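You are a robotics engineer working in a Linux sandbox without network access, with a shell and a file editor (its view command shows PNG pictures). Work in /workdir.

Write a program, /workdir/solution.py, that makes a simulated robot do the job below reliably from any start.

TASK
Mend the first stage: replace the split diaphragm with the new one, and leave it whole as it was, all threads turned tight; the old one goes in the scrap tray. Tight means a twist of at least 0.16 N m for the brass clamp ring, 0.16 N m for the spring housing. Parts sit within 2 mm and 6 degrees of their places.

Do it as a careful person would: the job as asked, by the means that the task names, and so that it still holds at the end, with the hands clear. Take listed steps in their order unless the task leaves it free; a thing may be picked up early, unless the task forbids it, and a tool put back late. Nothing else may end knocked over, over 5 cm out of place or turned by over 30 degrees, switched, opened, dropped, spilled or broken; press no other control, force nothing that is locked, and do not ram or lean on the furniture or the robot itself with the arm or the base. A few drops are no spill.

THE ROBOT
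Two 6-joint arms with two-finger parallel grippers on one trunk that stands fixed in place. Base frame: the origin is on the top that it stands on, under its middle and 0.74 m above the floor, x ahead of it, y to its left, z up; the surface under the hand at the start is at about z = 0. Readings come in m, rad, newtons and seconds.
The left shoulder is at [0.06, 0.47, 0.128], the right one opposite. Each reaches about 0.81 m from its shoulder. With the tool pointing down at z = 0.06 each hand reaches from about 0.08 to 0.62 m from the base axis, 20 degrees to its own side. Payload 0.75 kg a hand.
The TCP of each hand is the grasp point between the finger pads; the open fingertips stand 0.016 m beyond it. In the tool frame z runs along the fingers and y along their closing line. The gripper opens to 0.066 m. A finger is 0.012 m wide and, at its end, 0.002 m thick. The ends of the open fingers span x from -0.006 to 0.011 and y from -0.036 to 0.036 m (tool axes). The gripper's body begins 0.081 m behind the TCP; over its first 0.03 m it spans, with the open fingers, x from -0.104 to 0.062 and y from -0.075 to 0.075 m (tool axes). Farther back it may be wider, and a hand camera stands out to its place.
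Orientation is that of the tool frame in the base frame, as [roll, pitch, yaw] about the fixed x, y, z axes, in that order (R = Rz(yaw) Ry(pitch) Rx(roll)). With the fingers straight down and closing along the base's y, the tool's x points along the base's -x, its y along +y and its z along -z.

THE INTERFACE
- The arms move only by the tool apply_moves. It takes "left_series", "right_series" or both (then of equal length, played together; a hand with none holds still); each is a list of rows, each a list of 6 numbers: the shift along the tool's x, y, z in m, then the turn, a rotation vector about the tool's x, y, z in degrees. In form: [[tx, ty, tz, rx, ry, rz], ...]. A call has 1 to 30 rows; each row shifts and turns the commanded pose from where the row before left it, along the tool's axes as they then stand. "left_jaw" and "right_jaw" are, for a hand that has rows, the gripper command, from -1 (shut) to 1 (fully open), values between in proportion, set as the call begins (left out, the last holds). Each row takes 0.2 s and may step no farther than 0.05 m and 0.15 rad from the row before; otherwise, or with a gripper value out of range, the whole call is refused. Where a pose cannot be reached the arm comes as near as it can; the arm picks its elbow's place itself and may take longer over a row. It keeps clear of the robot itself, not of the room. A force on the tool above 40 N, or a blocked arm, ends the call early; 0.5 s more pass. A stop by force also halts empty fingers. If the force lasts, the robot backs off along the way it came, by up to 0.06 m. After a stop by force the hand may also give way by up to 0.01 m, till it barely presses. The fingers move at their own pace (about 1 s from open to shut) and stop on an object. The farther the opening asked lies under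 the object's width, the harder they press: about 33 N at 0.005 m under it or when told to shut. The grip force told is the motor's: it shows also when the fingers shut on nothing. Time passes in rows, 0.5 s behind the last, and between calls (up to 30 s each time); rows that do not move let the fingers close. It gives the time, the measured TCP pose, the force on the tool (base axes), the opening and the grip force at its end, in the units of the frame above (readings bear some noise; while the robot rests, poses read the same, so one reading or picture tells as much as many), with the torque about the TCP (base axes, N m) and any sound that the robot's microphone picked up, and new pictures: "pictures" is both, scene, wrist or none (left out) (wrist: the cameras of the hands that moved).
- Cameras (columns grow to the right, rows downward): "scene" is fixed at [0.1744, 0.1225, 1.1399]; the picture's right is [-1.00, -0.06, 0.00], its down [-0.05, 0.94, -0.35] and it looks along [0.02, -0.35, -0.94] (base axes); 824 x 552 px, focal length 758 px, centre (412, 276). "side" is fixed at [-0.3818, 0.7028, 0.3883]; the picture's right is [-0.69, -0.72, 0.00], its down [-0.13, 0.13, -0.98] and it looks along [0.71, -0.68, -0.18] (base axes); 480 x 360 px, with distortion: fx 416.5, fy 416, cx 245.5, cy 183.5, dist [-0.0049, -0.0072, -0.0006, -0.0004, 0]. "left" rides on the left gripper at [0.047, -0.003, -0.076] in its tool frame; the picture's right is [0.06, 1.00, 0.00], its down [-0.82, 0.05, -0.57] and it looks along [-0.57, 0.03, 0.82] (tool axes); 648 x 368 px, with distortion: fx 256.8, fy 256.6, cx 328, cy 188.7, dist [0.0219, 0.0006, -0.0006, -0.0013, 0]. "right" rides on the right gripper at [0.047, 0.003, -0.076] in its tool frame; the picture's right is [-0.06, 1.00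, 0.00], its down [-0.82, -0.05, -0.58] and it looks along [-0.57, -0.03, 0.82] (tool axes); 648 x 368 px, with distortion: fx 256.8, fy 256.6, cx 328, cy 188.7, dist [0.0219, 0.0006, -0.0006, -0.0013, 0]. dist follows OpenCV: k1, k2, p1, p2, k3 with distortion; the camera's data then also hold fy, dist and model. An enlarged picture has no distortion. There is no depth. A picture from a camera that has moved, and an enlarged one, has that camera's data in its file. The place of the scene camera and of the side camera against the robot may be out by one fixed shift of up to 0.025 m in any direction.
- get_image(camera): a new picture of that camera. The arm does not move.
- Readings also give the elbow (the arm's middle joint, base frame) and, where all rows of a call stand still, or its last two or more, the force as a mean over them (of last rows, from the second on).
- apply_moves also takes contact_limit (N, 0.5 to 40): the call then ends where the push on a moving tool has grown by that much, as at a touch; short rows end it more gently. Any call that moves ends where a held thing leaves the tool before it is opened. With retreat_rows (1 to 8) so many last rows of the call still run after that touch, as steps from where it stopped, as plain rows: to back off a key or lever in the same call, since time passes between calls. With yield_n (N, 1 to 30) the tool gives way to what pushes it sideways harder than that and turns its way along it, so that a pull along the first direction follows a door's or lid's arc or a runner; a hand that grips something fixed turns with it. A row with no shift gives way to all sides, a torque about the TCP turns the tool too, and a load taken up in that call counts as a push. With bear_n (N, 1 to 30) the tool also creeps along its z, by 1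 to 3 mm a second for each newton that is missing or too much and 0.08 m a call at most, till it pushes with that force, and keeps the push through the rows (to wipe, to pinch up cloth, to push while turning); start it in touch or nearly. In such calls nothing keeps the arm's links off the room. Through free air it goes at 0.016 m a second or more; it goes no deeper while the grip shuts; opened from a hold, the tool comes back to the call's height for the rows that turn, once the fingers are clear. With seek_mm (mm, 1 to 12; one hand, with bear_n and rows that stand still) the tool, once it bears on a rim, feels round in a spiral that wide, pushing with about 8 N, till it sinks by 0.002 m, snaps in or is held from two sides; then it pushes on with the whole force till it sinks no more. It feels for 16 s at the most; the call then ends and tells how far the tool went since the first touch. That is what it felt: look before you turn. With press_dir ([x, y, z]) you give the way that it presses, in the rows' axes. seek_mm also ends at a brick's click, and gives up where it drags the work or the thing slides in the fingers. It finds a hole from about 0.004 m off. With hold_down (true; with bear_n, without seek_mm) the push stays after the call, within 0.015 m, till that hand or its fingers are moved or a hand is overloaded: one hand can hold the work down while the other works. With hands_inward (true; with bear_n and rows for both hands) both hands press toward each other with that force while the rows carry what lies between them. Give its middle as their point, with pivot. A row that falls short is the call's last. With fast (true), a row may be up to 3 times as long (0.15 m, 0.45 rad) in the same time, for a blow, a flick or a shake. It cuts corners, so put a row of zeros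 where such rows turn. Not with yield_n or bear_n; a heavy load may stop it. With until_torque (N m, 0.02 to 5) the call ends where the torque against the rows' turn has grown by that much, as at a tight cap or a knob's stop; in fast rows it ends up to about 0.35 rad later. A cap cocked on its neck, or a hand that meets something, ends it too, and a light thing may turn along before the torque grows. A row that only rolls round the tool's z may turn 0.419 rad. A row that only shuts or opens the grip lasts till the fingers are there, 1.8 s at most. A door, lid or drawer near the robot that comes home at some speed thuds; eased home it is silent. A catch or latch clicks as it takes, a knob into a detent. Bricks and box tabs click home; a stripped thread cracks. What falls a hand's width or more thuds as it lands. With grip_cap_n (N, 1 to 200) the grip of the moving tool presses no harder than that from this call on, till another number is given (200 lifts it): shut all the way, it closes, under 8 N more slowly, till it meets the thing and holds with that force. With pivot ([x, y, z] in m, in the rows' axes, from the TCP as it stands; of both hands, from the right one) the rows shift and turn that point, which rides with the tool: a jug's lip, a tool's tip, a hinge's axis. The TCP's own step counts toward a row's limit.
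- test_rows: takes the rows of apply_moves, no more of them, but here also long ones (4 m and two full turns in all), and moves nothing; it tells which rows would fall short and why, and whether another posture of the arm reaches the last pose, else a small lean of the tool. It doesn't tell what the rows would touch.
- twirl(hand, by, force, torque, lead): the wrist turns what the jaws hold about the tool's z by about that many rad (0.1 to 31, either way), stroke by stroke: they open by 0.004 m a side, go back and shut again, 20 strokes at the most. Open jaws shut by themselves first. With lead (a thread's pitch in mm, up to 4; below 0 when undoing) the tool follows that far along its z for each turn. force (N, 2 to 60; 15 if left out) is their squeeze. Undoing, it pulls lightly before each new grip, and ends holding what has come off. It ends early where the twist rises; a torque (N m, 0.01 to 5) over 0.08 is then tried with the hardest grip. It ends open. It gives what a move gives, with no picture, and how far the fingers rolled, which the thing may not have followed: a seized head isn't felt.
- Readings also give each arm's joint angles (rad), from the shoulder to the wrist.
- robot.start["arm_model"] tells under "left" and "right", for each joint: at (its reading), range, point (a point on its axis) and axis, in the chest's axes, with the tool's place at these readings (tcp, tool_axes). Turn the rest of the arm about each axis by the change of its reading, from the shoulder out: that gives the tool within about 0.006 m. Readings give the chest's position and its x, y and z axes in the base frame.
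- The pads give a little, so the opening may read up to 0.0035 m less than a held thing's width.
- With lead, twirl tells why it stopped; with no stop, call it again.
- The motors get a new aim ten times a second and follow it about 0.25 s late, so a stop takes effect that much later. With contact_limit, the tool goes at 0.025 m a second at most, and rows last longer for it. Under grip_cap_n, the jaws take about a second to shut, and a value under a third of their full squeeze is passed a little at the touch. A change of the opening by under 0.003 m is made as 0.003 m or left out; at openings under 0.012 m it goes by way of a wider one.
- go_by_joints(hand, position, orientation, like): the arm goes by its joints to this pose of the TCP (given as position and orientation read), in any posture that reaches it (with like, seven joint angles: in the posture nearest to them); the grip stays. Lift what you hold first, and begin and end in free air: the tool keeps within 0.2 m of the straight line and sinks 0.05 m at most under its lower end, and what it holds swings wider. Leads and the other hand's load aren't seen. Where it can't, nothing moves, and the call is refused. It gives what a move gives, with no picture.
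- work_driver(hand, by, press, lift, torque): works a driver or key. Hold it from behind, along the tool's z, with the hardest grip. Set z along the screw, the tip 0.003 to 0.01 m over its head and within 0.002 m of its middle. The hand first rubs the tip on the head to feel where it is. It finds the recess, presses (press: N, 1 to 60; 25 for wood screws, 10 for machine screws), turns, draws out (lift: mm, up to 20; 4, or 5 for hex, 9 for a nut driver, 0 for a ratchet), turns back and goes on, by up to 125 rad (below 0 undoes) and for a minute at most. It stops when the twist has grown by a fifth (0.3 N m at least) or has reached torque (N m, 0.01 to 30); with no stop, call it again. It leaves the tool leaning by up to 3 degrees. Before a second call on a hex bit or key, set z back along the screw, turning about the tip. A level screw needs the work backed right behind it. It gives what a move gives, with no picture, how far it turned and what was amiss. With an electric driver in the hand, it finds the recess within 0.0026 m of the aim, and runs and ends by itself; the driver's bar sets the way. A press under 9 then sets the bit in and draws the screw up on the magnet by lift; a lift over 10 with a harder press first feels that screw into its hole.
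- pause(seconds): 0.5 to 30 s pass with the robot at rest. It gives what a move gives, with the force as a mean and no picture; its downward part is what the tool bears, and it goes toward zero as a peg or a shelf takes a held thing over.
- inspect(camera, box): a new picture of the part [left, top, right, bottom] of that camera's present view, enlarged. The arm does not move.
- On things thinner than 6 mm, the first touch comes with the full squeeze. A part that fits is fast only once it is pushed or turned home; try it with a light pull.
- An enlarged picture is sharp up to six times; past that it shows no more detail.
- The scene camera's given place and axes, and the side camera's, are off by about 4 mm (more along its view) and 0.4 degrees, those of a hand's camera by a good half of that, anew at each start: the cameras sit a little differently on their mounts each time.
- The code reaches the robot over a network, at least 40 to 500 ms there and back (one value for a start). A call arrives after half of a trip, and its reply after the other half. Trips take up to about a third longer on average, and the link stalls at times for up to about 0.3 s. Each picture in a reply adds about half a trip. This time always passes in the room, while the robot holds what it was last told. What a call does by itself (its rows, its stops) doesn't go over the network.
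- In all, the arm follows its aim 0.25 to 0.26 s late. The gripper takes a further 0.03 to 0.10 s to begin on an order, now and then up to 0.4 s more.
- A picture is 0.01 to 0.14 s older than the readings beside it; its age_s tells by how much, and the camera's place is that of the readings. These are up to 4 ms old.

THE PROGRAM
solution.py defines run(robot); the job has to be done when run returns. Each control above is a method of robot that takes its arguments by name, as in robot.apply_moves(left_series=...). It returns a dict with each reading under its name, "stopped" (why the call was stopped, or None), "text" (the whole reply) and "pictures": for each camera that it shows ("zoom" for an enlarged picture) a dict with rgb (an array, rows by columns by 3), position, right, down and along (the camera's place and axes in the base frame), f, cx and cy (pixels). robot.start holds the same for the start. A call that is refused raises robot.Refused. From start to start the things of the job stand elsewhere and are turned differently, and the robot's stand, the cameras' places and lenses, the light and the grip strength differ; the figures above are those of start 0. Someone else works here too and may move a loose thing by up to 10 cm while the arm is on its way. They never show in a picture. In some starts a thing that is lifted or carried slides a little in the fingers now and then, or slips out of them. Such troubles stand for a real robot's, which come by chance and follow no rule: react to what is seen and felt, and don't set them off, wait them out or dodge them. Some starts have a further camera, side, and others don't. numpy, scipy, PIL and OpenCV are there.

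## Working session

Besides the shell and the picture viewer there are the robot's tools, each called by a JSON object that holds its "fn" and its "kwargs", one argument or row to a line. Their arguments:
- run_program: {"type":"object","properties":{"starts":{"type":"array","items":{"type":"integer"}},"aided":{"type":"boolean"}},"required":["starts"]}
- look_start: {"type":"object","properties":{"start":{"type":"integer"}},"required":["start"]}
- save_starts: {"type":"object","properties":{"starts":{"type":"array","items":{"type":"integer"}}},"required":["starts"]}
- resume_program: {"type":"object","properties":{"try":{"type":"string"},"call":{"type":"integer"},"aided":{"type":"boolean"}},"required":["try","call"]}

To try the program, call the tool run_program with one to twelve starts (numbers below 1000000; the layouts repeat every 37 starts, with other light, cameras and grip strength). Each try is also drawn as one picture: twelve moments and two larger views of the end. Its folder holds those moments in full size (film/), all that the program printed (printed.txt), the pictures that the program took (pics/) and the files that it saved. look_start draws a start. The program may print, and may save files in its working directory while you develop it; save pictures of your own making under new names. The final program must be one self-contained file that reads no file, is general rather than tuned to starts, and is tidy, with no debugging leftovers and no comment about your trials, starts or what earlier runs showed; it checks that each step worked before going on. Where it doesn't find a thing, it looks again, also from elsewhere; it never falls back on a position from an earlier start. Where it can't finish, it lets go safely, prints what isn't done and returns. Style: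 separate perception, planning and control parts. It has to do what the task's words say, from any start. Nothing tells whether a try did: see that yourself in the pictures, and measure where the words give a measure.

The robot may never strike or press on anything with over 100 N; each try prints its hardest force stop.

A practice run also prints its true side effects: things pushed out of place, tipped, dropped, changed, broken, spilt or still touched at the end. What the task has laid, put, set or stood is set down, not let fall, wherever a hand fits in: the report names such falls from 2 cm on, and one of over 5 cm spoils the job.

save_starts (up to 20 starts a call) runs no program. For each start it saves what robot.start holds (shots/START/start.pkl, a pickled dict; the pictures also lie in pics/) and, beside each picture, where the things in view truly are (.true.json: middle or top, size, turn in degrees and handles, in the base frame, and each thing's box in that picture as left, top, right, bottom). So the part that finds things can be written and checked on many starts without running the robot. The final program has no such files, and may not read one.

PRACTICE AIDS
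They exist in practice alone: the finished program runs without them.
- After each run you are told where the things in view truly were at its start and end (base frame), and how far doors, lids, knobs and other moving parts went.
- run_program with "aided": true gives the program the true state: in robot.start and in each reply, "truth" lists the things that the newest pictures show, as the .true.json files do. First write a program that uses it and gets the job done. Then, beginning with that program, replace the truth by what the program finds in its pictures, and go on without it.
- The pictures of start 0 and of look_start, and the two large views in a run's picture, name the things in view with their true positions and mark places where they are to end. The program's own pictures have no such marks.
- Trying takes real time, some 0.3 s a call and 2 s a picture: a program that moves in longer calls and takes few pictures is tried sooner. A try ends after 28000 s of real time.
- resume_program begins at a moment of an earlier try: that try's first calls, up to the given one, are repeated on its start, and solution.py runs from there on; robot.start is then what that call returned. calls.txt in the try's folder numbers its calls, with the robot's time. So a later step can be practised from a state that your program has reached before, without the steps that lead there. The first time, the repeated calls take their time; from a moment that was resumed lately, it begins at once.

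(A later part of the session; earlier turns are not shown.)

```bash
cd /workdir; for d in runs/048_*; do echo "$d: $(grep -E 'Trying to|GAVE UP|ALL DONE|Traceback|!!' $d/out.txt | tr '\n' '|' | cut -c1-400)"; done; python3 fin.py 048; cat fin.py hy.py
```

```text
runs/048_start111: ALL DONE|
runs/048_start112: Trying to take off the spring housing: it slipped out of the fingers.|Trying to take off the spring housing: it first had to be stood where the upright hand can take it.|ALL DONE|
runs/048_start113: ALL DONE|
runs/048_start114: ALL DONE|
runs/048_start115: ALL DONE|
runs/048_start116: Trying to fit the new diaphragm: it slipped out of the fingers.|ALL DONE|
runs/048_start117: ALL DONE|
runs/048_start118: ALL DONE|
runs/048_start119: ALL DONE|
runs/048_start120: ALL DONE|
runs/048_start121: ALL DONE|
runs/048_start122: Trying to fit the spring housing: it first had to be stood where the upright hand can take it.|ALL DONE|
048_start111 488 diap#487(0,-1,85,t0) hous#487(0,0,72,t0) thru#408(0,0,88,t0) clam#436(0,0,82,t0) spri#436(0,0,94,t0) spri#408(0,0,102,t0) spri#408(0,0,124,t0)
048_start112 531 diap#530(-1,0,85,t0) hous#530(0,0,72,t0) thru#462(0,-1,88,t0) clam#490(0,0,82,t0) spri#530(0,0,94,t0) spri#462(0,0,102,t0) spri#462(0,0,124,t0)
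048_start113 488 diap#487(0,0,85,t0) hous#487(0,0,72,t0) thru#417(0,0,88,t0) clam#439(0,0,82,t0) spri#439(0,0,94,t0) spri#407(0,0,102,t0) spri#407(0,0,124,t0)
048_start114 479 diap#478(0,0,85,t0) hous#478(0,0,72,t0) thru#434(0,0,88,t0) clam#434(0,0,82,t0) spri#434(0,0,94,t0) spri#434(0,1,102,t0) spri#404(0,0,124,t0)
048_start115 484 diap#483(1,0,85,t0) hous#483(0,0,72,t0) thru#443(1,0,88,t0) clam#443(0,0,82,t0) spri#443(1,0,94,t0) spri#443(1,0,102,t0) spri#414(1,0,124,t0)
048_start116 510 diap#508(0,0,85,t0) hous#509(0,0,72,t0) thru#465(0,0,88,t0) clam#465(0,0,82,t0) spri#465(0,0,94,t0) spri#465(0,0,102,t0) spri#465(0,0,124,t0)
048_start117 499 diap#498(0,0,85,t0) hous#498(0,0,72,t0) thru#447(0,0,88,t0) clam#447(0,0,82,t0) spri#447(0,0,94,t0) spri#447(0,0,102,t0) spri#417(0,0,124,t0)
048_start118 495 diap#494(1,0,85,t0) hous#494(0,0,72,t0) thru#449(1,1,88,t0) clam#449(0,0,82,t0) spri#449(1,1,94,t0) spri#449(0,1,102,t0) spri#449(0,1,124,t0)
048_start119 482 diap#481(0,0,85,t0) hous#481(0,0,72,t0) thru#426(0,0,88,t0) clam#444(0,0,82,t0) spri#444(0,0,94,t0) spri#417(0,1,102,t0) spri#417(0,1,124,t0)
048_start120 481 diap#480(-1,0,85,t0) hous#480(0,0,72,t0) thru#480(-1,0,88,t0) clam#438(0,0,82,t0) spri#438(0,1,94,t0) spri#410(1,1,102,t0) spri#410(0,1,124,t0)
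048_start121 469 diap#468(0,0,85,t0) hous#468(0,0,72,t0) thru#423(0,1,88,t0) clam#423(0,0,82,t0) spri#423(1,1,94,t0) spri#390(1,0,102,t0) spri#390(1,0,124,t0)
048_start122 582 diap#581(-1,1,85,t0) hous#581(0,0,72,t0) thru#581(-1,0,88,t0) clam#581(0,0,82,t0) spri#581(0,1,94,t0) spri#581(0,0,102,t0) spri#581(0,0,124,t0)
from off import *
# last known offsets of the parts from the body (truth, mm) and by the fits
N=['new diaphragm','white thrust ring','brass clamp ring','black spring pad','main spring','red spring guide','spring housing']
for d in sorted(sum([glob.glob(f'runs/{a}*') for a in sys.argv[1:]],[])):
    L=pickle.load(open(d+'/log.pkl','rb')); last={}; body=None
    for i,(n,k,r) in enumerate(L):
        tr={t['name']:t for t in r.get('truth',[]) or []}
        body=tr.get('first stage body',body)
        for m in N:
            if m in tr and body: last[m]=(i,np.round((np.array(tr[m]['centre'][:2])-body['centre'][:2])*1e3).astype(int),round(tr[m]['foot_top_z'][0]*1e3),tr[m]['tilt'])
    if len(L)>330: print(d[5:],len(L),' '.join(f"{m.split()[1][:4]}#{v[0]}({v[1][0]},{v[1][1]},{v[2]},t{v[3]})" for m,v in last.items()))
from off import *
# holder motion by phase
for d in sorted(sum([glob.glob(f'runs/{a}*') for a in sys.argv[1:]],[])):
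    L=pickle.load(open(d+'/log.pkl','rb')); last=None; first=None; out=[]
    for i,(n,k,r) in enumerate(L):
        t=[t for t in r.get('truth',[]) or [] if t['name']=='first stage body']
        if not t: continue
        t=t[0]; first=first or t
        if last and abs(t['yaw']-last['yaw'])>=2: out.append(f"#{i} {r['by'].split('.')[-2][:4]} {t['yaw']-last['yaw']:+.0f} T{r.get('right_torque',[0,0,0])[2]}")
        last=t
    if first: print(d[5:],f"total {last['yaw']-first['yaw']:+.0f} deg {norm(np.array(last['centre'])-first['centre'])*1e3:.0f}mm |",'; '.join(out),'| stops',[r['right_torque'][2] for n,k,r in L if r.get('stopped') and 'torque' in r['stopped']], 'loosen',[r['right_torque'][2] for n,k,r in L if n=='apply_moves' and r['by'].endswith('unscrew.roll') and len(k['right_series'])==6 and 'until_torque' not in k])
```

```bash
cd /workdir && cp -r src src_v7; python3 hy.py 048 | cut -c1-200; grep -n -B8 -A28 "slipped out" runs/048_start116/out.txt | cut -c1-230
```

```text
048_start111 total +1 deg 1mm |  | stops [-0.34, -0.31] loosen [-0.2, -0.32]
048_start112 total +0 deg 1mm |  | stops [-0.28, -0.3] loosen [-0.24, -0.25]
048_start113 total +2 deg 3mm | #46 unsc +2 T-0.01 | stops [-0.16, -0.24] loosen [-0.25, -0.15]
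048_start114 total +1 deg 2mm |  | stops [-0.27, -0.26] loosen [-0.24, -0.24]
048_start115 total +1 deg 1mm |  | stops [-0.31, -0.28] loosen [-0.21, -0.28]
048_start116 total +0 deg 0mm |  | stops [-0.35, -0.32] loosen [-0.18, -0.31]
048_start117 total +0 deg 0mm |  | stops [-0.31, -0.28] loosen [-0.18, -0.21]
048_start118 total +0 deg 1mm |  | stops [-0.29, -0.27] loosen [-0.11, -0.21]
048_start119 total +1 deg 1mm |  | stops [-0.28, -0.27] loosen [-0.23, -0.21]
048_start120 total +1 deg 1mm |  | stops [-0.18, -0.34] loosen [-0.23, -0.31]
048_start121 total +0 deg 0mm |  | stops [-0.28, -0.32] loosen [-0.24, -0.26]
048_start122 total +2 deg 2mm | #512 lowe +2 T0.0 | stops [-0.24, -0.25] loosen [-0.23, -0.19]
228-#220 grip.approach.step t=335 tips=[ 280.8 -539.6   29.1] tilt=[0.  0.2] j6=1.28 F=[-1, 1, 5] Tz=0.0 w=22.1 
229-#221 grip.approach.step t=336 tips=[ 281.2 -540.2   26.7] tilt=[0.  0.3] j6=1.28 F=[-2, 2, 4] Tz=0.0 w=22.1 
230-#222 grip.approach.step t=337 tips=[ 281.9 -541.    25.5] tilt=[-0.1 -0.1] j6=1.27 F=[1, 0, 6] Tz=0.0 w=22.1 
231-#223 grip.shut.set_jaws t=338 tips=[ 281.5 -541.    25.1] tilt=[-0.1 -0. ] j6=1.27 F=[2, 0, 6] Tz=-0.02 w=7.7 
232-#224 put_on.pick.lift t=340 p=[ 281.1 -536.9   29.6] tilt=[-0. -0.] j6=1.27 F=[0, 0, -9] Tz=0.01 w=7.7 
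233-#225 lower_in.go_over.travel t=342 p=[ 280.4 -538.3  109.4] tilt=[-0.3 -0.3] j6=1.28 F=[0, 1, -7] Tz=-0.04 w=7.7 
234-#226 lower_in.go_over.travel t=344 p=[ 276.1 -545.6  111.4] tilt=[-0.3 -0.4] j6=-0.54 F=[1, 0, 0] Tz=0.02 w=0.0 heard: thud | stopped in row 6 (right hand): the held thing left the tool; the commanded pose is now the measured 
235-#227 lower_in.go_over.travel t=345 p=[ 276.1 -545.6  111.4] tilt=[-0.3 -0.4] j6=-0.54 F=[1, 0, 1] Tz=0.04 w=0.0 
236:Trying to fit the new diaphragm: it slipped out of the fingers.
237-== mark 227 trouble stage 7
238-#228 recover.recover.relax t=346 tips=[ 280.2 -546.2  120. ] tilt=[-0.9 -0.2] j6=-0.53 F=[-7, 1, -3] Tz=0.02 w=13.9 
239-#229 recover.rise.relax t=347 tips=[ 279.7 -548.1  120.8] tilt=[-1.5 -0.1] j6=-0.52 F=[-7, 2, -4] Tz=0.0 w=13.9 
240-#230 recover.rise.lift t=349 tips=[ 280.5 -549.8  124.6] tilt=[-1.9  0. ] j6=-0.52 F=[1, 0, -7] Tz=-0.04 w=13.9 
241-#232 hover.go_over.travel t=350 tips=[ 280.2 -551.5  161.9] tilt=[-0.4  0.2] j6=-0.56 F=[2, -1, -6] Tz=-0.01 w=13.9 
242-#233 hover.go_over.travel t=353 tips=[ 277.7 -548.9   25.3] tilt=[ 0.2 -0.1] j6=1.24 F=[0, -1, 5] Tz=0.06 w=65.8 
243-  #234 fit pick.locate.sight new diaphrag d=[-1.1 -5.6  1.2] at [ 274.9 -551.2    1.2] tilt=[-0.7 -0.2] share=0.33 | new [266, -542, 17] y-36 t0 ; first [283, -334, 0] y-102 t0
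244-#235 look_round.go_over.travel t=356 tips=[ 276.3 -549.1  162.9] tilt=[-0.1 -0.1] j6=1.25 F=[0, 0, -6] Tz=0.0 w=65.8 
245-#236 look_round.go_over.travel t=360 tips=[ 272.9 -134.   238.1] tilt=[-1.5 -5.8] j6=1.07 F=[-4, -10, -8] Tz=0.02 w=65.8 
246-  #237 outline [[0.331, -0.136, 1.74]] | scrap [319, -135, 0] y-82 t0 ; first [283, -334, 0] y-102 t0 ; spring [250, -50, 0] y-164 t0
247-#238 look_round.go_over.travel t=364 tips=[ 267.6 -544.   246.6] tilt=[0.6 3.7] j6=-0.32 F=[-6, 2, -7] Tz=-0.02 w=65.8 
248-  #239 blue [ 0.276 -0.544  0.017]
249-  #239 blue [ 0.278 -0.543  0.   ]
250-  #240 fit locate.search.sight new diaphrag d=[-0.4  0.5 -0.2] at [ 275.7 -543.2   16.8] tilt=[0.1 0.1] share=0.70 | new [266, -542, 17] y-36 t0 ; first [283, -334, 0] y-102 t0
251-  #241 fit locate.search.sight new diaphrag d=[-0.  -0.1  0.4] at [ 278.1 -542.7    0.4] tilt=[0.8 0. ] share=0.38 | new [266, -542, 17] y-36 t0 ; first [283, -334, 0] y-102 t0
252-#243 hover.go_over.travel t=370 tips=[ 277.4 -546.2   42. ] tilt=[ 0.1 -0.5] j6=1.25 F=[2, 0, 5] Tz=0.02 w=65.8 
253-  #244 fit pick.locate.sight new diaphrag d=[-0.1  0.1  0.4] at [ 275.6 -543.    17.1] tilt=[ 0.1 -0. ] share=0.81 | new [266, -542, 17] y-36 t0 ; first [283, -334, 0] y-102 t0
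254-#245 pick.grip.travel t=371 tips=[ 276.2 -547.1   33.1] tilt=[-0.   0.1] j6=1.25 F=[2, 0, 5] Tz=-0.03 w=22.1 
255-#246 grip.approach.step t=373 tips=[ 275.5 -547.1   30.1] tilt=[-0.1  0. ] j6=1.25 F=[1, 0, 6] Tz=0.0 w=22.1 
256-#247 grip.approach.step t=374 tips=[ 275.2 -546.4   27.2] tilt=[-0.  0.] j6=1.25 F=[2, -1, 6] Tz=-0.01 w=22.1 
257-#248 grip.approach.step t=375 tips=[ 275.6 -547.2   24.1] tilt=[-0.  0.] j6=1.25 F=[1, 1, 5] Tz=-0.06 w=22.1 
258-#249 grip.shut.set_jaws t=376 tips=[ 275.3 -547.2   23.8] tilt=[0.  0.1] j6=1.24 F=[2, 0, 7] Tz=-0.05 w=7.4 
259-#250 put_on.pick.lift t=378 p=[ 275.8 -543.3   29.6] tilt=[-0.1 -0. ] j6=1.24 F=[-1, -1, -8] Tz=-0.01 w=7.2 
260-#251 lower_in.go_over.travel t=380 p=[ 274.4 -542.8  110.8] tilt=[-0.1 -0.1] j6=1.25 F=[1, 0, -6] Tz=0.01 w=7.2 
261-#252 lower_in.go_over.travel t=384 p=[ 295.3 -335.8  106.5] tilt=[-0.6  0.3] j6=0.02 F=[-7, -4, -1] Tz=0.01 w=7.2 
262-  #253 holder [ 292.8 -335. ] 4.503 n=66
263-  #254 fit lower_in.sight_in_hand.fit_best new diaphrag d=[-0.   0.  -1.1] at [ 294.8 -336.   106.8] tilt=[-0.6  0.9] share=0.66 | new [285, -335, 106] y84 t1 ; first [283, -334, 0] y-102 t0
264-#255 lower_in.approach.step t=386 p=[ 293.1 -334.5  103.7] tilt=[-0.6  0.2] j6=0.03 F=[6, 2, 3] Tz=0.0 w=7.2 
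```

```bash
cd /workdir && grep -n -B6 -A50 "slipped out" runs/048_start112/out.txt | cut -c1-210
```

```text
48-#50 unscrew.comes_off.lift t=75 p=[ 293.3 -359.6   83.1] tilt=[ 0.9 -0.4] j6=-2.88 F=[1, 1, -8] Tz=-0.07 w=48.1 
49-#51 take_off.pick.lift t=77 p=[ 292.6 -359.7   96.8] tilt=[ 1.  -0.7] j6=-2.87 F=[0, 0, -8] Tz=0.0 w=48.1 
50-#52 take_off.pick.travel t=78 p=[ 294.  -359.8  152.4] tilt=[-0.  -0.2] j6=-2.86 F=[0, 0, -8] Tz=-0.06 w=48.1 
51-#53 set_down.go_over.travel t=79 p=[ 293.  -360.   157.8] tilt=[0.1 0.2] j6=-2.87 F=[1, 1, -7] Tz=-0.03 w=48.1 
52-#54 set_down.go_over.travel t=82 p=[ 246.4 -209.3  156.1] tilt=[-0.3 -0.4] j6=-0.11 F=[1, 2, 2] Tz=0.06 w=0.0 heard: thud | stopped in row 11 (right hand): the held thing left the tool; the commanded pose is
53-#55 set_down.go_over.travel t=83 p=[ 246.4 -209.3  156. ] tilt=[-0.3 -0.4] j6=-0.12 F=[1, 2, 3] Tz=0.03 w=0.0 
54:Trying to take off the spring housing: it slipped out of the fingers.
55-== mark 55 trouble stage 1
56-#56 recover.recover.relax t=84 tips=[ 246.6 -208.8  169.5] tilt=[-0.2 -0.4] j6=-0.11 F=[0, -2, -2] Tz=-0.02 w=14.0 
57-#57 recover.rise.relax t=85 tips=[ 246.6 -208.7  169.6] tilt=[-0.2 -0.5] j6=-0.11 F=[-3, -2, -2] Tz=0.0 w=14.0 
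58-#58 recover.rise.lift t=86 tips=[ 246.4 -208.2  170.9] tilt=[-0.2 -0.5] j6=-0.11 F=[-2, -3, -4] Tz=0.03 w=14.0 
59-#60 hover.go_over.travel t=89 tips=[ 247.1 -207.6   82.6] tilt=[0.2 0. ] j6=0.69 F=[0, 1, 4] Tz=-0.02 w=65.5 
60-  #61 fit pick.locate.sight spring housi d=[ 4.5 -2.6 -0. ] at [ 250.9 -211.9   -0. ] tilt=[-0.1  0. ] share=0.10 | spring [227, -112, -9] y-170 t105 ; first [291, -349, 0] y-81 t0
61-#62 look_round.go_over.travel t=90 tips=[ 247.4 -207.5  163.3] tilt=[-0.4 -0.2] j6=0.71 F=[0, 0, -6] Tz=0.01 w=65.5 
62-#63 look_round.go_over.travel t=92 tips=[ 270.9 -125.3  244.1] tilt=[ 0.1 -6. ] j6=1.16 F=[-4, -9, -7] Tz=0.02 w=65.5 
63-  #64 outline [[0.331, -0.126, 1.74]] | scrap [319, -114, 0] y-79 t0 ; first [291, -349, 0] y-81 t0 ; spring [227, -112, -9] y-170 t105
64-#65 look_round.go_over.travel t=95 tips=[ 267.7 -209.   244.1] tilt=[ 0.1 10.4] j6=0.93 F=[7, 9, 4] Tz=-0.1 w=65.5 
65-  #66 standing [[248.0, -159.0, 0.0], [252.0, -123.0, 0.0], [232.0, -131.0, 0.0]]
66-  #66 outline [[0.237, -0.117, 4.86]] | scrap [319, -114, 0] y-79 t0 ; first [291, -349, 0] y-81 t0 ; spring [227, -112, -9] y-170 t105
67-  #67 fit search.sight_lying_housing.fit_best spring housi d=[ 0.4 -4.4  0.9] at [ 241.6 -148.7   17.4] tilt=[102.9  16. ] share=0.43 | spring [227, -112, -9] y-170 t105 ; first [291, -349, 0] y-81 t0
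68-  #67 fit search.sight_lying_housing.fit_best spring housi d=[-2.7 -4.7  0.6] at [ 240.4 -148.6   17.1] tilt=[103.1  19.1] share=0.43 | spring [227, -112, -9] y-170 t105 ; first [291, -349, 0] y-81 t0
69-  #67 fit search.sight_lying_housing.fit_best spring housi d=[-3.2 -6.8  1.2] at [ 236.1 -151.3   17.7] tilt=[102.9   4.8] share=0.38 | spring [227, -112, -9] y-170 t105 ; first [291, -349, 0] y-81 t0
70-  #67 fit search.sight_lying_housing.fit_best spring housi d=[ 1.  -6.   0.8] at [ 246.1 -149.4   17.3] tilt=[96.6 30. ] share=0.31 | spring [227, -112, -9] y-170 t105 ; first [291, -349, 0] y-81 t0
71-  #67 fit search.sight_lying_housing.fit_best spring housi d=[ 1.1 -5.8  0.5] at [ 238.4 -150.4   17. ] tilt=[104.    2.8] share=0.28 | spring [227, -112, -9] y-170 t105 ; first [291, -349, 0] y-81 t0
72-  #67 fit search.sight_lying_housing.fit_best spring housi d=[ 3.4 -6.1  0.1] at [ 250.3 -148.9   16.6] tilt=[91.3 35.1] share=0.20 | spring [227, -112, -9] y-170 t105 ; first [291, -349, 0] y-81 t0
73-  #67 fit search.sight_lying_housing.fit_best spring housi d=[-1.  -7.  -0.2] at [ 234.4 -151.6   16.3] tilt=[102.   -4.2] share=0.26 | spring [227, -112, -9] y-170 t105 ; first [291, -349, 0] y-81 t0
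74-  #68 fit locate.search.sight spring housi d=[-0.5  0.5 -0.2] at [ 247.9 -158.8   -0.2] tilt=[0.1 0. ] share=0.18 | spring [227, -112, -9] y-170 t105 ; first [291, -349, 0] y-81 t0
75-  #69 fit locate.search.sight spring housi d=[ 0.3 -3.  -0.2] at [ 252.8 -126.3   -0.2] tilt=[-0.1  0. ] share=0.15 | spring [227, -112, -9] y-170 t105 ; first [291, -349, 0] y-81 t0
76-  #70 fit locate.search.sight spring housi d=[5.2 2.6 0. ] at [ 237.7 -128.7    0. ] tilt=[0. 0.] share=0.18 | spring [227, -112, -9] y-170 t105 ; first [291, -349, 0] y-81 t0
77-#72 hover.go_over.travel t=101 tips=[ 240.7 -151.6   69.3] tilt=[14.2  2.7] j6=2.30 F=[2, 1, 4] Tz=0.1 w=65.5 
78-  #73 fit pick.locate.sight spring housi d=[ 1.6 -0.3  0.2] at [ 242.  -148.9   17.3] tilt=[101.5  17.9] share=0.80 | spring [227, -112, -9] y-170 t105 ; first [291, -349, 0] y-81 t0
79-#74 pick.grip.travel t=103 tips=[ 243.5 -153.2   17.1] tilt=[14.   2.5] j6=2.24 F=[-1, -1, 2] Tz=-0.09 w=43.7 
80-#75 grip.approach.step t=104 tips=[ 241.4 -153.6   12.8] tilt=[13.5  2.9] j6=2.24 F=[-4, -6, 2] Tz=0.08 w=43.7 
81-#76 grip.approach.step t=106 tips=[ 242.8 -152.5   10.5] tilt=[13.6  2.8] j6=2.23 F=[-1, -1, 4] Tz=0.12 w=43.7 
82-#77 grip.shut.set_jaws t=107 tips=[ 243.2 -152.6    9.7] tilt=[13.7  2.9] j6=2.23 F=[-3, -4, 4] Tz=-0.05 w=29.2 
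83-#78 grip.shut.set_jaws t=108 tips=[ 243.3 -152.6    9.6] tilt=[13.7  2.9] j6=2.22 F=[-3, -5, 4] Tz=-0.03 w=29.2 
84-#79 take_off.pick.lift t=110 p=[ 244.  -147.4   27.6] tilt=[13.8  2.8] j6=2.25 F=[-1, 0, -9] Tz=-0.13 w=29.2 
85-#80 pick.swing_upright.lift t=112 p=[ 244.1 -149.    76.4] tilt=[13.6  2.8] j6=2.30 F=[0, 1, -8] Tz=-0.09 w=29.4 
86-#81 pick.swing_upright.set_jaws t=114 p=[ 244.1 -148.7   77.2] tilt=[13.7  2.8] j6=2.30 F=[0, 2, -7] Tz=-0.05 w=29.0 
87-#82 put_away.rise.relax t=115 p=[ 244.3 -148.3   77.4] tilt=[13.9  2.7] j6=2.30 F=[2, 2, -4] Tz=0.02 w=29.0 
88-#83 put_away.rise.lift t=117 p=[ 243.8 -148.   178.8] tilt=[14.  3.] j6=2.37 F=[0, 1, -8] Tz=-0.08 w=29.0 
89-#84 pick.put_away.travel t=121 p=[ 208.4 -114.4   88.5] tilt=[ 0.1 -0.5] j6=0.11 F=[0, 0, 4] Tz=0.02 w=29.0 
90-#85 put_away.press.step t=122 p=[ 208.2 -113.8   86.3] tilt=[-0.  -0.4] j6=0.11 F=[0, 0, 2] Tz=0.02 w=29.0 
91-#86 put_away.press.step t=123 p=[ 208.2 -114.    83.1] tilt=[-0.4 -0.2] j6=0.11 F=[-2, -6, 0] Tz=-0.01 w=29.0 
92-#87 put_away.press.step t=124 p=[ 208.2 -113.    82. ] tilt=[-0.1 -0.4] j6=0.11 F=[1, 1, 3] Tz=0.01 w=29.0 
93-#88 put_away.press.step t=125 p=[ 208.2 -114.2   80. ] tilt=[-0.1 -0.4] j6=0.11 F=[0, 2, 2] Tz=-0.01 w=29.0 
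94-#89 put_away.press.step t=126 p=[ 208.3 -114.1   77.2] tilt=[-0.1 -0.4] j6=0.11 F=[0, 1, 3] Tz=0.01 w=29.0 
95-#90 put_away.press.step t=127 p=[ 208.5 -114.7   73.5] tilt=[-0.5 -0.3] j6=0.11 F=[-2, -5, -1] Tz=-0.04 w=29.0 
96-#91 put_away.press.step t=128 p=[ 209.  -113.2   72.5] tilt=[-0.  -0.4] j6=0.11 F=[1, 1, 7] Tz=-0.01 w=29.0 
97-#92 put_away.press.step t=129 p=[ 208.9 -113.4   72.4] tilt=[ 0.1 -0.5] j6=0.11 F=[2, 3, 16] Tz=0.04 w=29.0 
98-#93 put_away.let_go.relax t=130 p=[ 208.6 -113.8   72.4] tilt=[ 0.1 -0.5] j6=0.11 F=[-2, -6, -4] Tz=-0.03 w=29.0 
99-#94 put_away.let_go.set_jaws t=131 p=[ 208.9 -113.4   72.5] tilt=[ 0.1 -0.5] j6=0.11 F=[0, 0, 0] Tz=0.04 w=61.9 
100-#95 put_away.let_go.lift t=133 tips=[ 211.  -107.   135.7] tilt=[ 0.1 -0.4] j6=0.10 F=[0, 1, -5] Tz=0.0 w=61.9 
101-#96 put_away.let_go.set_jaws t=134 tips=[ 210.5 -106.9  137.2] tilt=[ 0.2 -0.3] j6=0.10 F=[-1, 0, -6] Tz=-0.06 w=66.0 
102-Trying to take off the spring housing: it first had to be stood where the upright hand can take it.
103-== mark 96 trouble stage 1
104-#97 recover.recover.relax t=135 tips=[ 210.6 -106.8  137.4] tilt=[ 0.2 -0.4] j6=0.11 F=[2, 5, 1] Tz=0.01 w=66.0 
```

View /workdir/runs/048_start112/film.png

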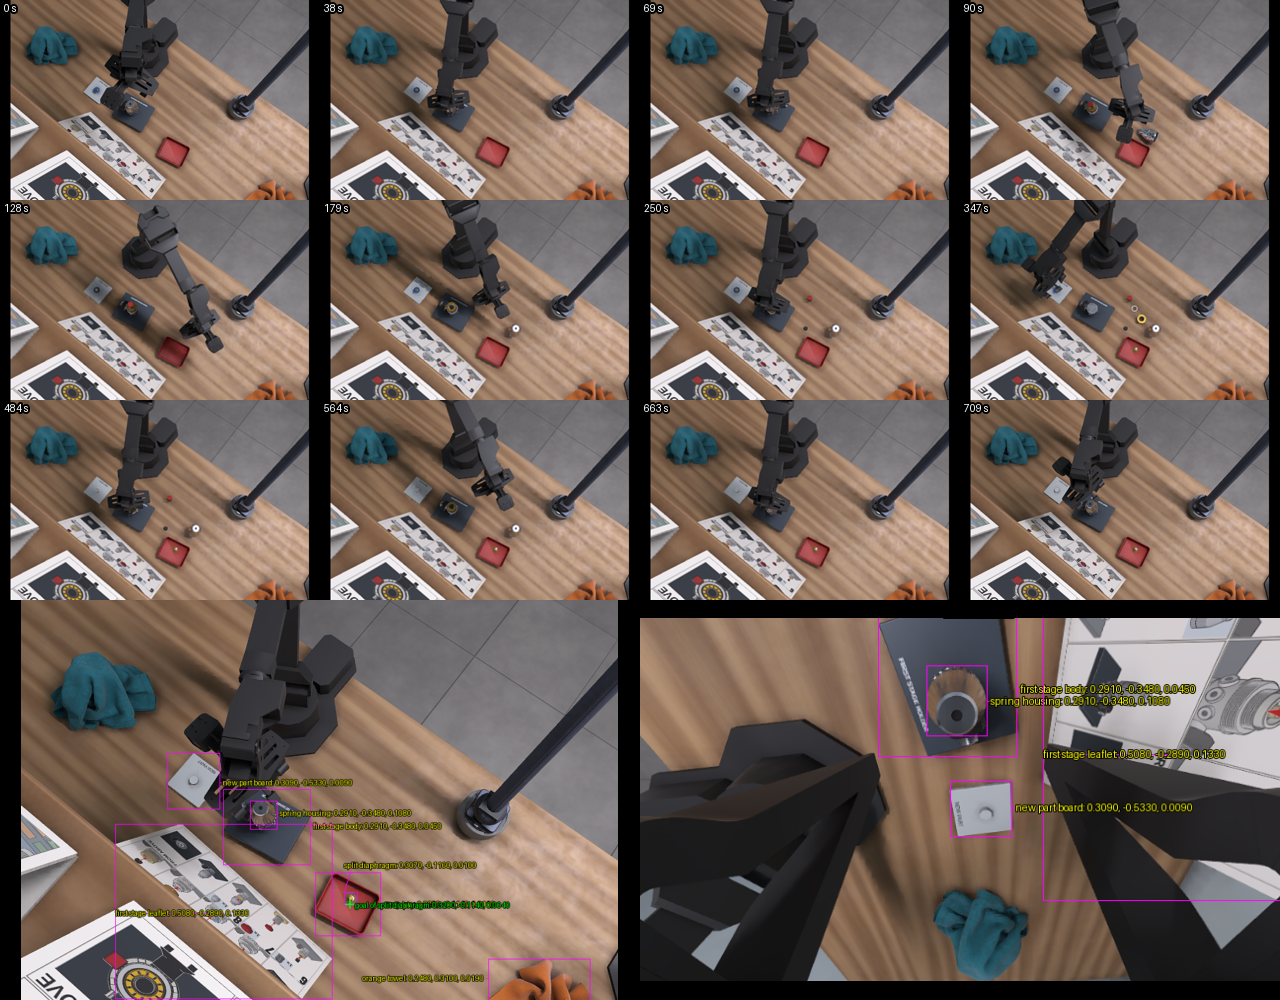

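{"fn": "run_program", "kwargs": {
  "starts": [123,124,125,126,127,128,129,130,148,149,150,151],
  "aided": true
}}

```text
start 123: the program ran to its end; ended at 880 s after 476 calls; force stops 0; side effects: none; picture: runs/049_start123/film.png
truly, at the start (base frame, m): first stage body middle [0.271, -0.309, 0.045], turned -69.0 degrees; new diaphragm middle [0.304, -0.534, 0.023], turned -108.0 degrees; spring housing middle [0.271, -0.309, 0.108], turned -69.0 degrees; reducer scrap top [0.306, -0.128, 0.004], turned -91.0 degrees; first stage leaflet middle [0.48, -0.306, 0.133], turned -89.0 degrees; new part board middle [0.3, -0.532, 0.009], turned -108.0 degrees; orange towel middle [0.247, 0.31, 0.019], its own corners [[0.218, 0.262, 0.003], [0.162, 0.346, 0.003], [0.197, 0.359, 0.04], [0.371, 0.226, 0.003]], 36% lying open; scrap tray middle [0.306, -0.128, 0.011], turned -91.0 degrees
truly, at the end (base frame, m): first stage body middle [0.271, -0.309, 0.045], turned -69.0 degrees; new diaphragm middle [0.271, -0.309, 0.091], turned 19.0 degrees; spring housing middle [0.271, -0.309, 0.108], turned 174.0 degrees; split diaphragm middle [0.295, -0.127, 0.01], turned -17.0 degrees; reducer scrap top [0.307, -0.128, 0.004], turned -91.0 degrees; first stage leaflet middle [0.48, -0.306, 0.133], turned -89.0 degrees; scrap tray middle [0.307, -0.128, 0.011], turned -91.0 degrees; new part board middle [0.301, -0.533, 0.009], turned -108.0 degrees; orange towel middle [0.247, 0.31, 0.019], its own corners [[0.218, 0.262, 0.003], [0.162, 0.346, 0.003], [0.197, 0.359, 0.04], [0.371, 0.226, 0.003]], 36% lying open

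start 124: the program ran to its end; ended at 780 s after 490 calls; force stops 0; side effects: none; picture: runs/049_start124/film.png
truly, at the start (base frame, m): first stage body middle [0.269, -0.35, 0.045], turned -92.0 degrees; new diaphragm middle [0.268, -0.508, 0.023], turned -81.0 degrees; spring housing middle [0.269, -0.35, 0.108], turned -92.0 degrees; reducer scrap top [0.307, -0.1, 0.004], turned -86.0 degrees; first stage leaflet middle [0.479, -0.38, 0.133], turned -93.0 degrees; orange towel middle [0.247, 0.31, 0.019], its own corners [[0.218, 0.262, 0.003], [0.162, 0.346, 0.003], [0.197, 0.359, 0.04], [0.371, 0.226, 0.003]], 36% lying open; scrap tray middle [0.307, -0.1, 0.011], turned -86.0 degrees; new part board middle [0.264, -0.508, 0.009], turned -81.0 degrees
truly, at the end (base frame, m): first stage body middle [0.267, -0.349, 0.045], turned -91.0 degrees; new diaphragm middle [0.267, -0.349, 0.091], turned 35.0 degrees; spring housing middle [0.267, -0.349, 0.108], turned 142.0 degrees; split diaphragm middle [0.29, -0.1, 0.01], turned -28.0 degrees; reducer scrap top [0.307, -0.1, 0.004], turned -86.0 degrees; first stage leaflet middle [0.479, -0.38, 0.133], turned -93.0 degrees; new part board middle [0.264, -0.508, 0.009], turned -81.0 degrees; orange towel middle [0.247, 0.31, 0.019], its own corners [[0.218, 0.262, 0.003], [0.162, 0.346, 0.003], [0.197, 0.359, 0.04], [0.371, 0.226, 0.003]], 36% lying open; scrap tray middle [0.307, -0.1, 0.011], turned -86.0 degrees

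start 125: the program ran to its end; ended at 735 s after 480 calls; force stops 0; side effects: none; picture: runs/049_start125/film.png
truly, at the start (base frame, m): first stage body middle [0.284, -0.302, 0.045], turned -73.0 degrees; new diaphragm middle [0.261, -0.534, 0.023], turned -73.0 degrees; spring housing middle [0.284, -0.302, 0.108], turned -73.0 degrees; reducer scrap top [0.32, -0.142, 0.004], turned -86.0 degrees; first stage leaflet middle [0.504, -0.332, 0.133], turned -90.0 degrees; new part board middle [0.257, -0.535, 0.009], turned -73.0 degrees; orange towel middle [0.247, 0.31, 0.019], its own corners [[0.218, 0.262, 0.003], [0.162, 0.346, 0.003], [0.197, 0.359, 0.04], [0.371, 0.226, 0.003]], 36% lying open; scrap tray middle [0.32, -0.142, 0.011], turned -86.0 degrees
truly, at the end (base frame, m): first stage body middle [0.284, -0.302, 0.045], turned -73.0 degrees; new diaphragm middle [0.284, -0.301, 0.091], turned 55.0 degrees; spring housing middle [0.284, -0.302, 0.108], turned 164.0 degrees; split diaphragm middle [0.312, -0.141, 0.01], turned -21.0 degrees; reducer scrap top [0.32, -0.142, 0.004], turned -86.0 degrees; first stage leaflet middle [0.504, -0.332, 0.133], turned -90.0 degrees; scrap tray middle [0.32, -0.142, 0.011], turned -86.0 degrees; new part board middle [0.256, -0.535, 0.009], turned -73.0 degrees; orange towel middle [0.247, 0.31, 0.019], its own corners [[0.218, 0.262, 0.003], [0.162, 0.346, 0.003], [0.197, 0.359, 0.04], [0.371, 0.226, 0.003]], 36% lying open

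start 126: the program ran to its end; ended at 760 s after 514 calls; force stops 0; side effects: none; picture: runs/049_start126/film.png
truly, at the start (base frame, m): first stage body middle [0.289, -0.329, 0.045], turned -80.0 degrees; new diaphragm middle [0.249, -0.497, 0.023], turned -67.0 degrees; spring housing middle [0.289, -0.329, 0.108], turned -80.0 degrees; reducer scrap top [0.35, -0.104, 0.004], turned -92.0 degrees; orange towel middle [0.248, 0.31, 0.019], its own corners [[0.218, 0.262, 0.003], [0.162, 0.346, 0.003], [0.197, 0.359, 0.04], [0.371, 0.225, 0.003]], 36% lying open; first stage leaflet middle [0.499, -0.407, 0.133], turned -84.0 degrees; new part board middle [0.245, -0.498, 0.009], turned -67.0 degrees; scrap tray middle [0.35, -0.104, 0.011], turned -92.0 degrees
truly, at the end (base frame, m): first stage body middle [0.288, -0.328, 0.045], turned -79.0 degrees; new diaphragm middle [0.287, -0.328, 0.091], turned -29.0 degrees; spring housing middle [0.288, -0.328, 0.108], turned 157.0 degrees; split diaphragm middle [0.336, -0.103, 0.01], turned -22.0 degrees; reducer scrap top [0.35, -0.104, 0.004], turned -92.0 degrees; first stage leaflet middle [0.499, -0.407, 0.133], turned -84.0 degrees; new part board middle [0.245, -0.499, 0.009], turned -67.0 degrees; scrap tray middle [0.35, -0.104, 0.011], turned -92.0 degrees; orange towel middle [0.248, 0.31, 0.019], its own corners [[0.218, 0.262, 0.003], [0.162, 0.346, 0.003], [0.197, 0.359, 0.04], [0.371, 0.225, 0.003]], 36% lying open

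start 127: the program ran to its end; ended at 936 s after 506 calls; force stops 0; side effects: none; picture: runs/049_start127/film.png
truly, at the start (base frame, m): first stage body middle [0.28, -0.314, 0.045], turned -106.0 degrees; new diaphragm middle [0.281, -0.512, 0.023], turned -100.0 degrees; spring housing middle [0.28, -0.314, 0.108], turned -106.0 degrees; reducer scrap top [0.301, -0.146, 0.004], turned -84.0 degrees; first stage leaflet middle [0.493, -0.325, 0.133], turned -97.0 degrees; orange towel middle [0.247, 0.31, 0.019], its own corners [[0.218, 0.262, 0.003], [0.162, 0.346, 0.003], [0.197, 0.359, 0.04], [0.371, 0.226, 0.003]], 36% lying open; scrap tray middle [0.301, -0.146, 0.011], turned -84.0 degrees; new part board middle [0.277, -0.511, 0.009], turned -100.0 degrees
truly, at the end (base frame, m): first stage body middle [0.28, -0.314, 0.045], turned -106.0 degrees; new diaphragm middle [0.28, -0.313, 0.091], turned 23.0 degrees; spring housing middle [0.28, -0.314, 0.108], turned 126.0 degrees; split diaphragm middle [0.287, -0.146, 0.01], turned -49.0 degrees; reducer scrap top [0.301, -0.146, 0.004], turned -84.0 degrees; first stage leaflet middle [0.493, -0.325, 0.133], turned -97.0 degrees; scrap tray middle [0.301, -0.146, 0.011], turned -84.0 degrees; new part board middle [0.277, -0.511, 0.009], turned -100.0 degrees; orange towel middle [0.247, 0.31, 0.019], its own corners [[0.218, 0.262, 0.003], [0.162, 0.346, 0.003], [0.197, 0.359, 0.04], [0.371, 0.226, 0.003]], 36% lying open

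start 128: the program ran to its end; ended at 663 s after 486 calls; force stops 0; side effects: none; picture: runs/049_start128/film.png
truly, at the start (base frame, m): first stage body middle [0.264, -0.313, 0.045], turned -109.0 degrees; new diaphragm middle [0.264, -0.519, 0.023], turned -115.0 degrees; spring housing middle [0.264, -0.313, 0.108], turned -109.0 degrees; reducer scrap top [0.308, -0.137, 0.004], turned -93.0 degrees; first stage leaflet middle [0.484, -0.399, 0.133], turned -87.0 degrees; new part board middle [0.26, -0.517, 0.009], turned -115.0 degrees; orange towel middle [0.248, 0.31, 0.019], its own corners [[0.218, 0.262, 0.003], [0.162, 0.346, 0.003], [0.197, 0.359, 0.04], [0.371, 0.225, 0.003]], 36% lying open; scrap tray middle [0.308, -0.137, 0.011], turned -93.0 degrees
truly, at the end (base frame, m): first stage body middle [0.264, -0.313, 0.045], turned -109.0 degrees; new diaphragm middle [0.264, -0.313, 0.091], turned 12.0 degrees; spring housing middle [0.264, -0.313, 0.108], turned 126.0 degrees; split diaphragm middle [0.298, -0.136, 0.01], turned -55.0 degrees; reducer scrap top [0.309, -0.136, 0.004], turned -93.0 degrees; first stage leaflet middle [0.484, -0.399, 0.133], turned -87.0 degrees; scrap tray middle [0.309, -0.136, 0.011], turned -93.0 degrees; new part board middle [0.26, -0.517, 0.009], turned -115.0 degrees; orange towel middle [0.248, 0.31, 0.019], its own corners [[0.218, 0.262, 0.003], [0.162, 0.346, 0.003], [0.197, 0.359, 0.04], [0.371, 0.225, 0.003]], 36% lying open

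start 129: the program ran to its end; ended at 635 s after 466 calls; force stops 0; side effects: none; picture: runs/049_start129/film.png
truly, at the start (base frame, m): first stage body middle [0.284, -0.325, 0.045], turned -92.0 degrees; new diaphragm middle [0.289, -0.505, 0.023], turned -66.0 degrees; spring housing middle [0.284, -0.325, 0.108], turned -92.0 degrees; reducer scrap top [0.313, -0.112, 0.004], turned -77.0 degrees; first stage leaflet middle [0.502, -0.307, 0.133], turned -85.0 degrees; orange towel middle [0.247, 0.31, 0.019], its own corners [[0.218, 0.262, 0.003], [0.162, 0.346, 0.003], [0.197, 0.359, 0.04], [0.371, 0.226, 0.003]], 36% lying open; new part board middle [0.285, -0.507, 0.009], turned -66.0 degrees; scrap tray middle [0.313, -0.112, 0.011], turned -77.0 degrees
truly, at the end (base frame, m): first stage body middle [0.283, -0.325, 0.045], turned -92.0 degrees; new diaphragm middle [0.284, -0.325, 0.091], turned 55.0 degrees; spring housing middle [0.283, -0.325, 0.108], turned 145.0 degrees; split diaphragm middle [0.303, -0.112, 0.01], turned -33.0 degrees; reducer scrap top [0.314, -0.111, 0.004], turned -77.0 degrees; first stage leaflet middle [0.502, -0.307, 0.133], turned -85.0 degrees; new part board middle [0.285, -0.507, 0.009], turned -66.0 degrees; scrap tray middle [0.314, -0.111, 0.011], turned -77.0 degrees; orange towel middle [0.247, 0.31, 0.019], its own corners [[0.218, 0.262, 0.003], [0.162, 0.346, 0.003], [0.197, 0.359, 0.04], [0.371, 0.226, 0.003]], 36% lying open

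start 130: the program ran to its end; ended at 709 s after 483 calls; force stops 0; side effects: none; picture: runs/049_start130/film.png
truly, at the start (base frame, m): first stage body middle [0.28, -0.325, 0.045], turned -81.0 degrees; new diaphragm middle [0.284, -0.515, 0.023], turned -93.0 degrees; spring housing middle [0.28, -0.325, 0.108], turned -81.0 degrees; reducer scrap top [0.311, -0.146, 0.004], turned -85.0 degrees; first stage leaflet middle [0.485, -0.339, 0.133], turned -89.0 degrees; orange towel middle [0.248, 0.31, 0.019], its own corners [[0.218, 0.262, 0.003], [0.162, 0.346, 0.003], [0.197, 0.359, 0.04], [0.371, 0.225, 0.003]], 36% lying open; new part board middle [0.28, -0.515, 0.009], turned -93.0 degrees; scrap tray middle [0.311, -0.146, 0.011], turned -85.0 degrees
truly, at the end (base frame, m): first stage body middle [0.278, -0.324, 0.045], turned -80.0 degrees; new diaphragm middle [0.278, -0.325, 0.091], turned 30.0 degrees; spring housing middle [0.278, -0.324, 0.108], turned 157.0 degrees; split diaphragm middle [0.297, -0.146, 0.01], turned -25.0 degrees; reducer scrap top [0.311, -0.146, 0.004], turned -85.0 degrees; first stage leaflet middle [0.485, -0.339, 0.133], turned -89.0 degrees; scrap tray middle [0.311, -0.146, 0.011], turned -85.0 degrees; new part board middle [0.279, -0.515, 0.009], turned -93.0 degrees; orange towel middle [0.248, 0.31, 0.019], its own corners [[0.218, 0.262, 0.003], [0.162, 0.346, 0.003], [0.197, 0.359, 0.04], [0.371, 0.225, 0.003]], 36% lying open

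start 148: the program ran to its end; ended at 663 s after 483 calls; force stops 0; side effects: none; picture: runs/049_start148/film.png
truly, at the start (base frame, m): first stage body middle [0.273, -0.318, 0.045], turned -115.0 degrees; new diaphragm middle [0.281, -0.492, 0.023], turned -112.0 degrees; spring housing middle [0.273, -0.318, 0.108], turned -115.0 degrees; reducer scrap top [0.304, -0.118, 0.004], turned -102.0 degrees; orange towel middle [0.247, 0.31, 0.019], its own corners [[0.218, 0.262, 0.003], [0.162, 0.346, 0.003], [0.197, 0.359, 0.04], [0.371, 0.226, 0.003]], 36% lying open; first stage leaflet middle [0.485, -0.27, 0.133], turned -87.0 degrees; new part board middle [0.278, -0.49, 0.009], turned -112.0 degrees; scrap tray middle [0.304, -0.118, 0.011], turned -102.0 degrees
truly, at the end (base frame, m): first stage body middle [0.271, -0.318, 0.045], turned -114.0 degrees; new diaphragm middle [0.27, -0.318, 0.091], turned 13.0 degrees; spring housing middle [0.271, -0.318, 0.108], turned 119.0 degrees; split diaphragm middle [0.29, -0.118, 0.01], turned -61.0 degrees; reducer scrap top [0.304, -0.118, 0.004], turned -102.0 degrees; first stage leaflet middle [0.485, -0.27, 0.133], turned -87.0 degrees; new part board middle [0.277, -0.49, 0.009], turned -112.0 degrees; scrap tray middle [0.304, -0.118, 0.011], turned -102.0 degrees; orange towel middle [0.247, 0.31, 0.019], its own corners [[0.218, 0.262, 0.003], [0.162, 0.346, 0.003], [0.197, 0.359, 0.04], [0.371, 0.226, 0.003]], 36% lying open

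start 149: the program ran to its end; ended at 650 s after 472 calls; force stops 0; side effects: none; picture: runs/049_start149/film.png
truly, at the start (base frame, m): first stage body middle [0.291, -0.348, 0.045], turned -81.0 degrees; new diaphragm middle [0.314, -0.532, 0.023], turned -89.0 degrees; spring housing middle [0.291, -0.348, 0.108], turned -81.0 degrees; reducer scrap top [0.319, -0.114, 0.004], turned -79.0 degrees; orange towel middle [0.247, 0.31, 0.019], its own corners [[0.218, 0.262, 0.003], [0.162, 0.346, 0.003], [0.197, 0.359, 0.04], [0.371, 0.226, 0.003]], 36% lying open; first stage leaflet middle [0.508, -0.288, 0.133], turned -93.0 degrees; new part board middle [0.31, -0.532, 0.009], turned -89.0 degrees; scrap tray middle [0.319, -0.114, 0.011], turned -79.0 degrees
truly, at the end (base frame, m): first stage body middle [0.291, -0.348, 0.045], turned -81.0 degrees; new diaphragm middle [0.29, -0.349, 0.091], turned 26.0 degrees; spring housing middle [0.291, -0.348, 0.108], turned 155.0 degrees; split diaphragm middle [0.31, -0.111, 0.01], turned -17.0 degrees; reducer scrap top [0.32, -0.113, 0.004], turned -80.0 degrees; first stage leaflet middle [0.508, -0.288, 0.133], turned -93.0 degrees; new part board middle [0.309, -0.532, 0.009], turned -89.0 degrees; scrap tray middle [0.32, -0.113, 0.011], turned -80.0 degrees; orange towel middle [0.247, 0.31, 0.019], its own corners [[0.218, 0.262, 0.003], [0.162, 0.346, 0.003], [0.197, 0.359, 0.04], [0.371, 0.226, 0.003]], 36% lying open

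start 150: the program ran to its end; ended at 717 s after 459 calls; force stops 0; side effects: none; picture: runs/049_start150/film.png
truly, at the start (base frame, m): first stage body middle [0.275, -0.31, 0.045], turned -82.0 degrees; new diaphragm middle [0.3, -0.526, 0.023], turned -57.0 degrees; spring housing middle [0.275, -0.31, 0.108], turned -82.0 degrees; reducer scrap top [0.311, -0.132, 0.004], turned -91.0 degrees; orange towel middle [0.247, 0.31, 0.019], its own corners [[0.218, 0.262, 0.003], [0.162, 0.346, 0.003], [0.197, 0.359, 0.04], [0.371, 0.226, 0.003]], 36% lying open; new part board middle [0.296, -0.528, 0.009], turned -57.0 degrees; first stage leaflet middle [0.505, -0.304, 0.133], turned -98.0 degrees
truly, at the end (base frame, m): first stage body middle [0.274, -0.31, 0.045], turned -81.0 degrees; new diaphragm middle [0.274, -0.31, 0.091], turned 69.0 degrees; spring housing middle [0.274, -0.31, 0.108], turned 156.0 degrees; split diaphragm middle [0.3, -0.131, 0.01], turned -26.0 degrees; reducer scrap top [0.311, -0.132, 0.004], turned -91.0 degrees; first stage leaflet middle [0.505, -0.304, 0.133], turned -98.0 degrees; scrap tray middle [0.311, -0.132, 0.011], turned -91.0 degrees; new part board middle [0.296, -0.528, 0.009], turned -57.0 degrees; orange towel middle [0.247, 0.31, 0.019], its own corners [[0.218, 0.262, 0.003], [0.162, 0.346, 0.003], [0.197, 0.359, 0.04], [0.371, 0.226, 0.003]], 36% lying open

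start 151: the program ran to its end; ended at 656 s after 487 calls; force stops 0; side effects: none; picture: runs/049_start151/film.png
truly, at the start (base frame, m): first stage body middle [0.285, -0.335, 0.045], turned -83.0 degrees; new diaphragm middle [0.308, -0.487, 0.023], turned -81.0 degrees; spring housing middle [0.285, -0.335, 0.108], turned -83.0 degrees; reducer scrap top [0.309, -0.127, 0.004], turned -87.0 degrees; first stage leaflet middle [0.505, -0.319, 0.133], turned -85.0 degrees; new part board middle [0.304, -0.487, 0.009], turned -81.0 degrees; orange towel middle [0.248, 0.31, 0.019], its own corners [[0.218, 0.262, 0.003], [0.162, 0.346, 0.003], [0.197, 0.359, 0.04], [0.371, 0.225, 0.003]], 36% lying open; scrap tray middle [0.309, -0.127, 0.011], turned -87.0 degrees
truly, at the end (base frame, m): first stage body middle [0.284, -0.335, 0.045], turned -83.0 degrees; new diaphragm middle [0.284, -0.335, 0.091], turned 38.0 degrees; spring housing middle [0.284, -0.335, 0.108], turned 154.0 degrees; split diaphragm middle [0.301, -0.127, 0.01], turned -24.0 degrees; reducer scrap top [0.309, -0.126, 0.004], turned -87.0 degrees; first stage leaflet middle [0.505, -0.319, 0.133], turned -85.0 degrees; new part board middle [0.304, -0.487, 0.009], turned -81.0 degrees; scrap tray middle [0.309, -0.126, 0.011], turned -87.0 degrees; orange towel middle [0.248, 0.31, 0.019], its own corners [[0.218, 0.262, 0.003], [0.162, 0.346, 0.003], [0.197, 0.359, 0.04], [0.371, 0.225, 0.003]], 36% lying open
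```

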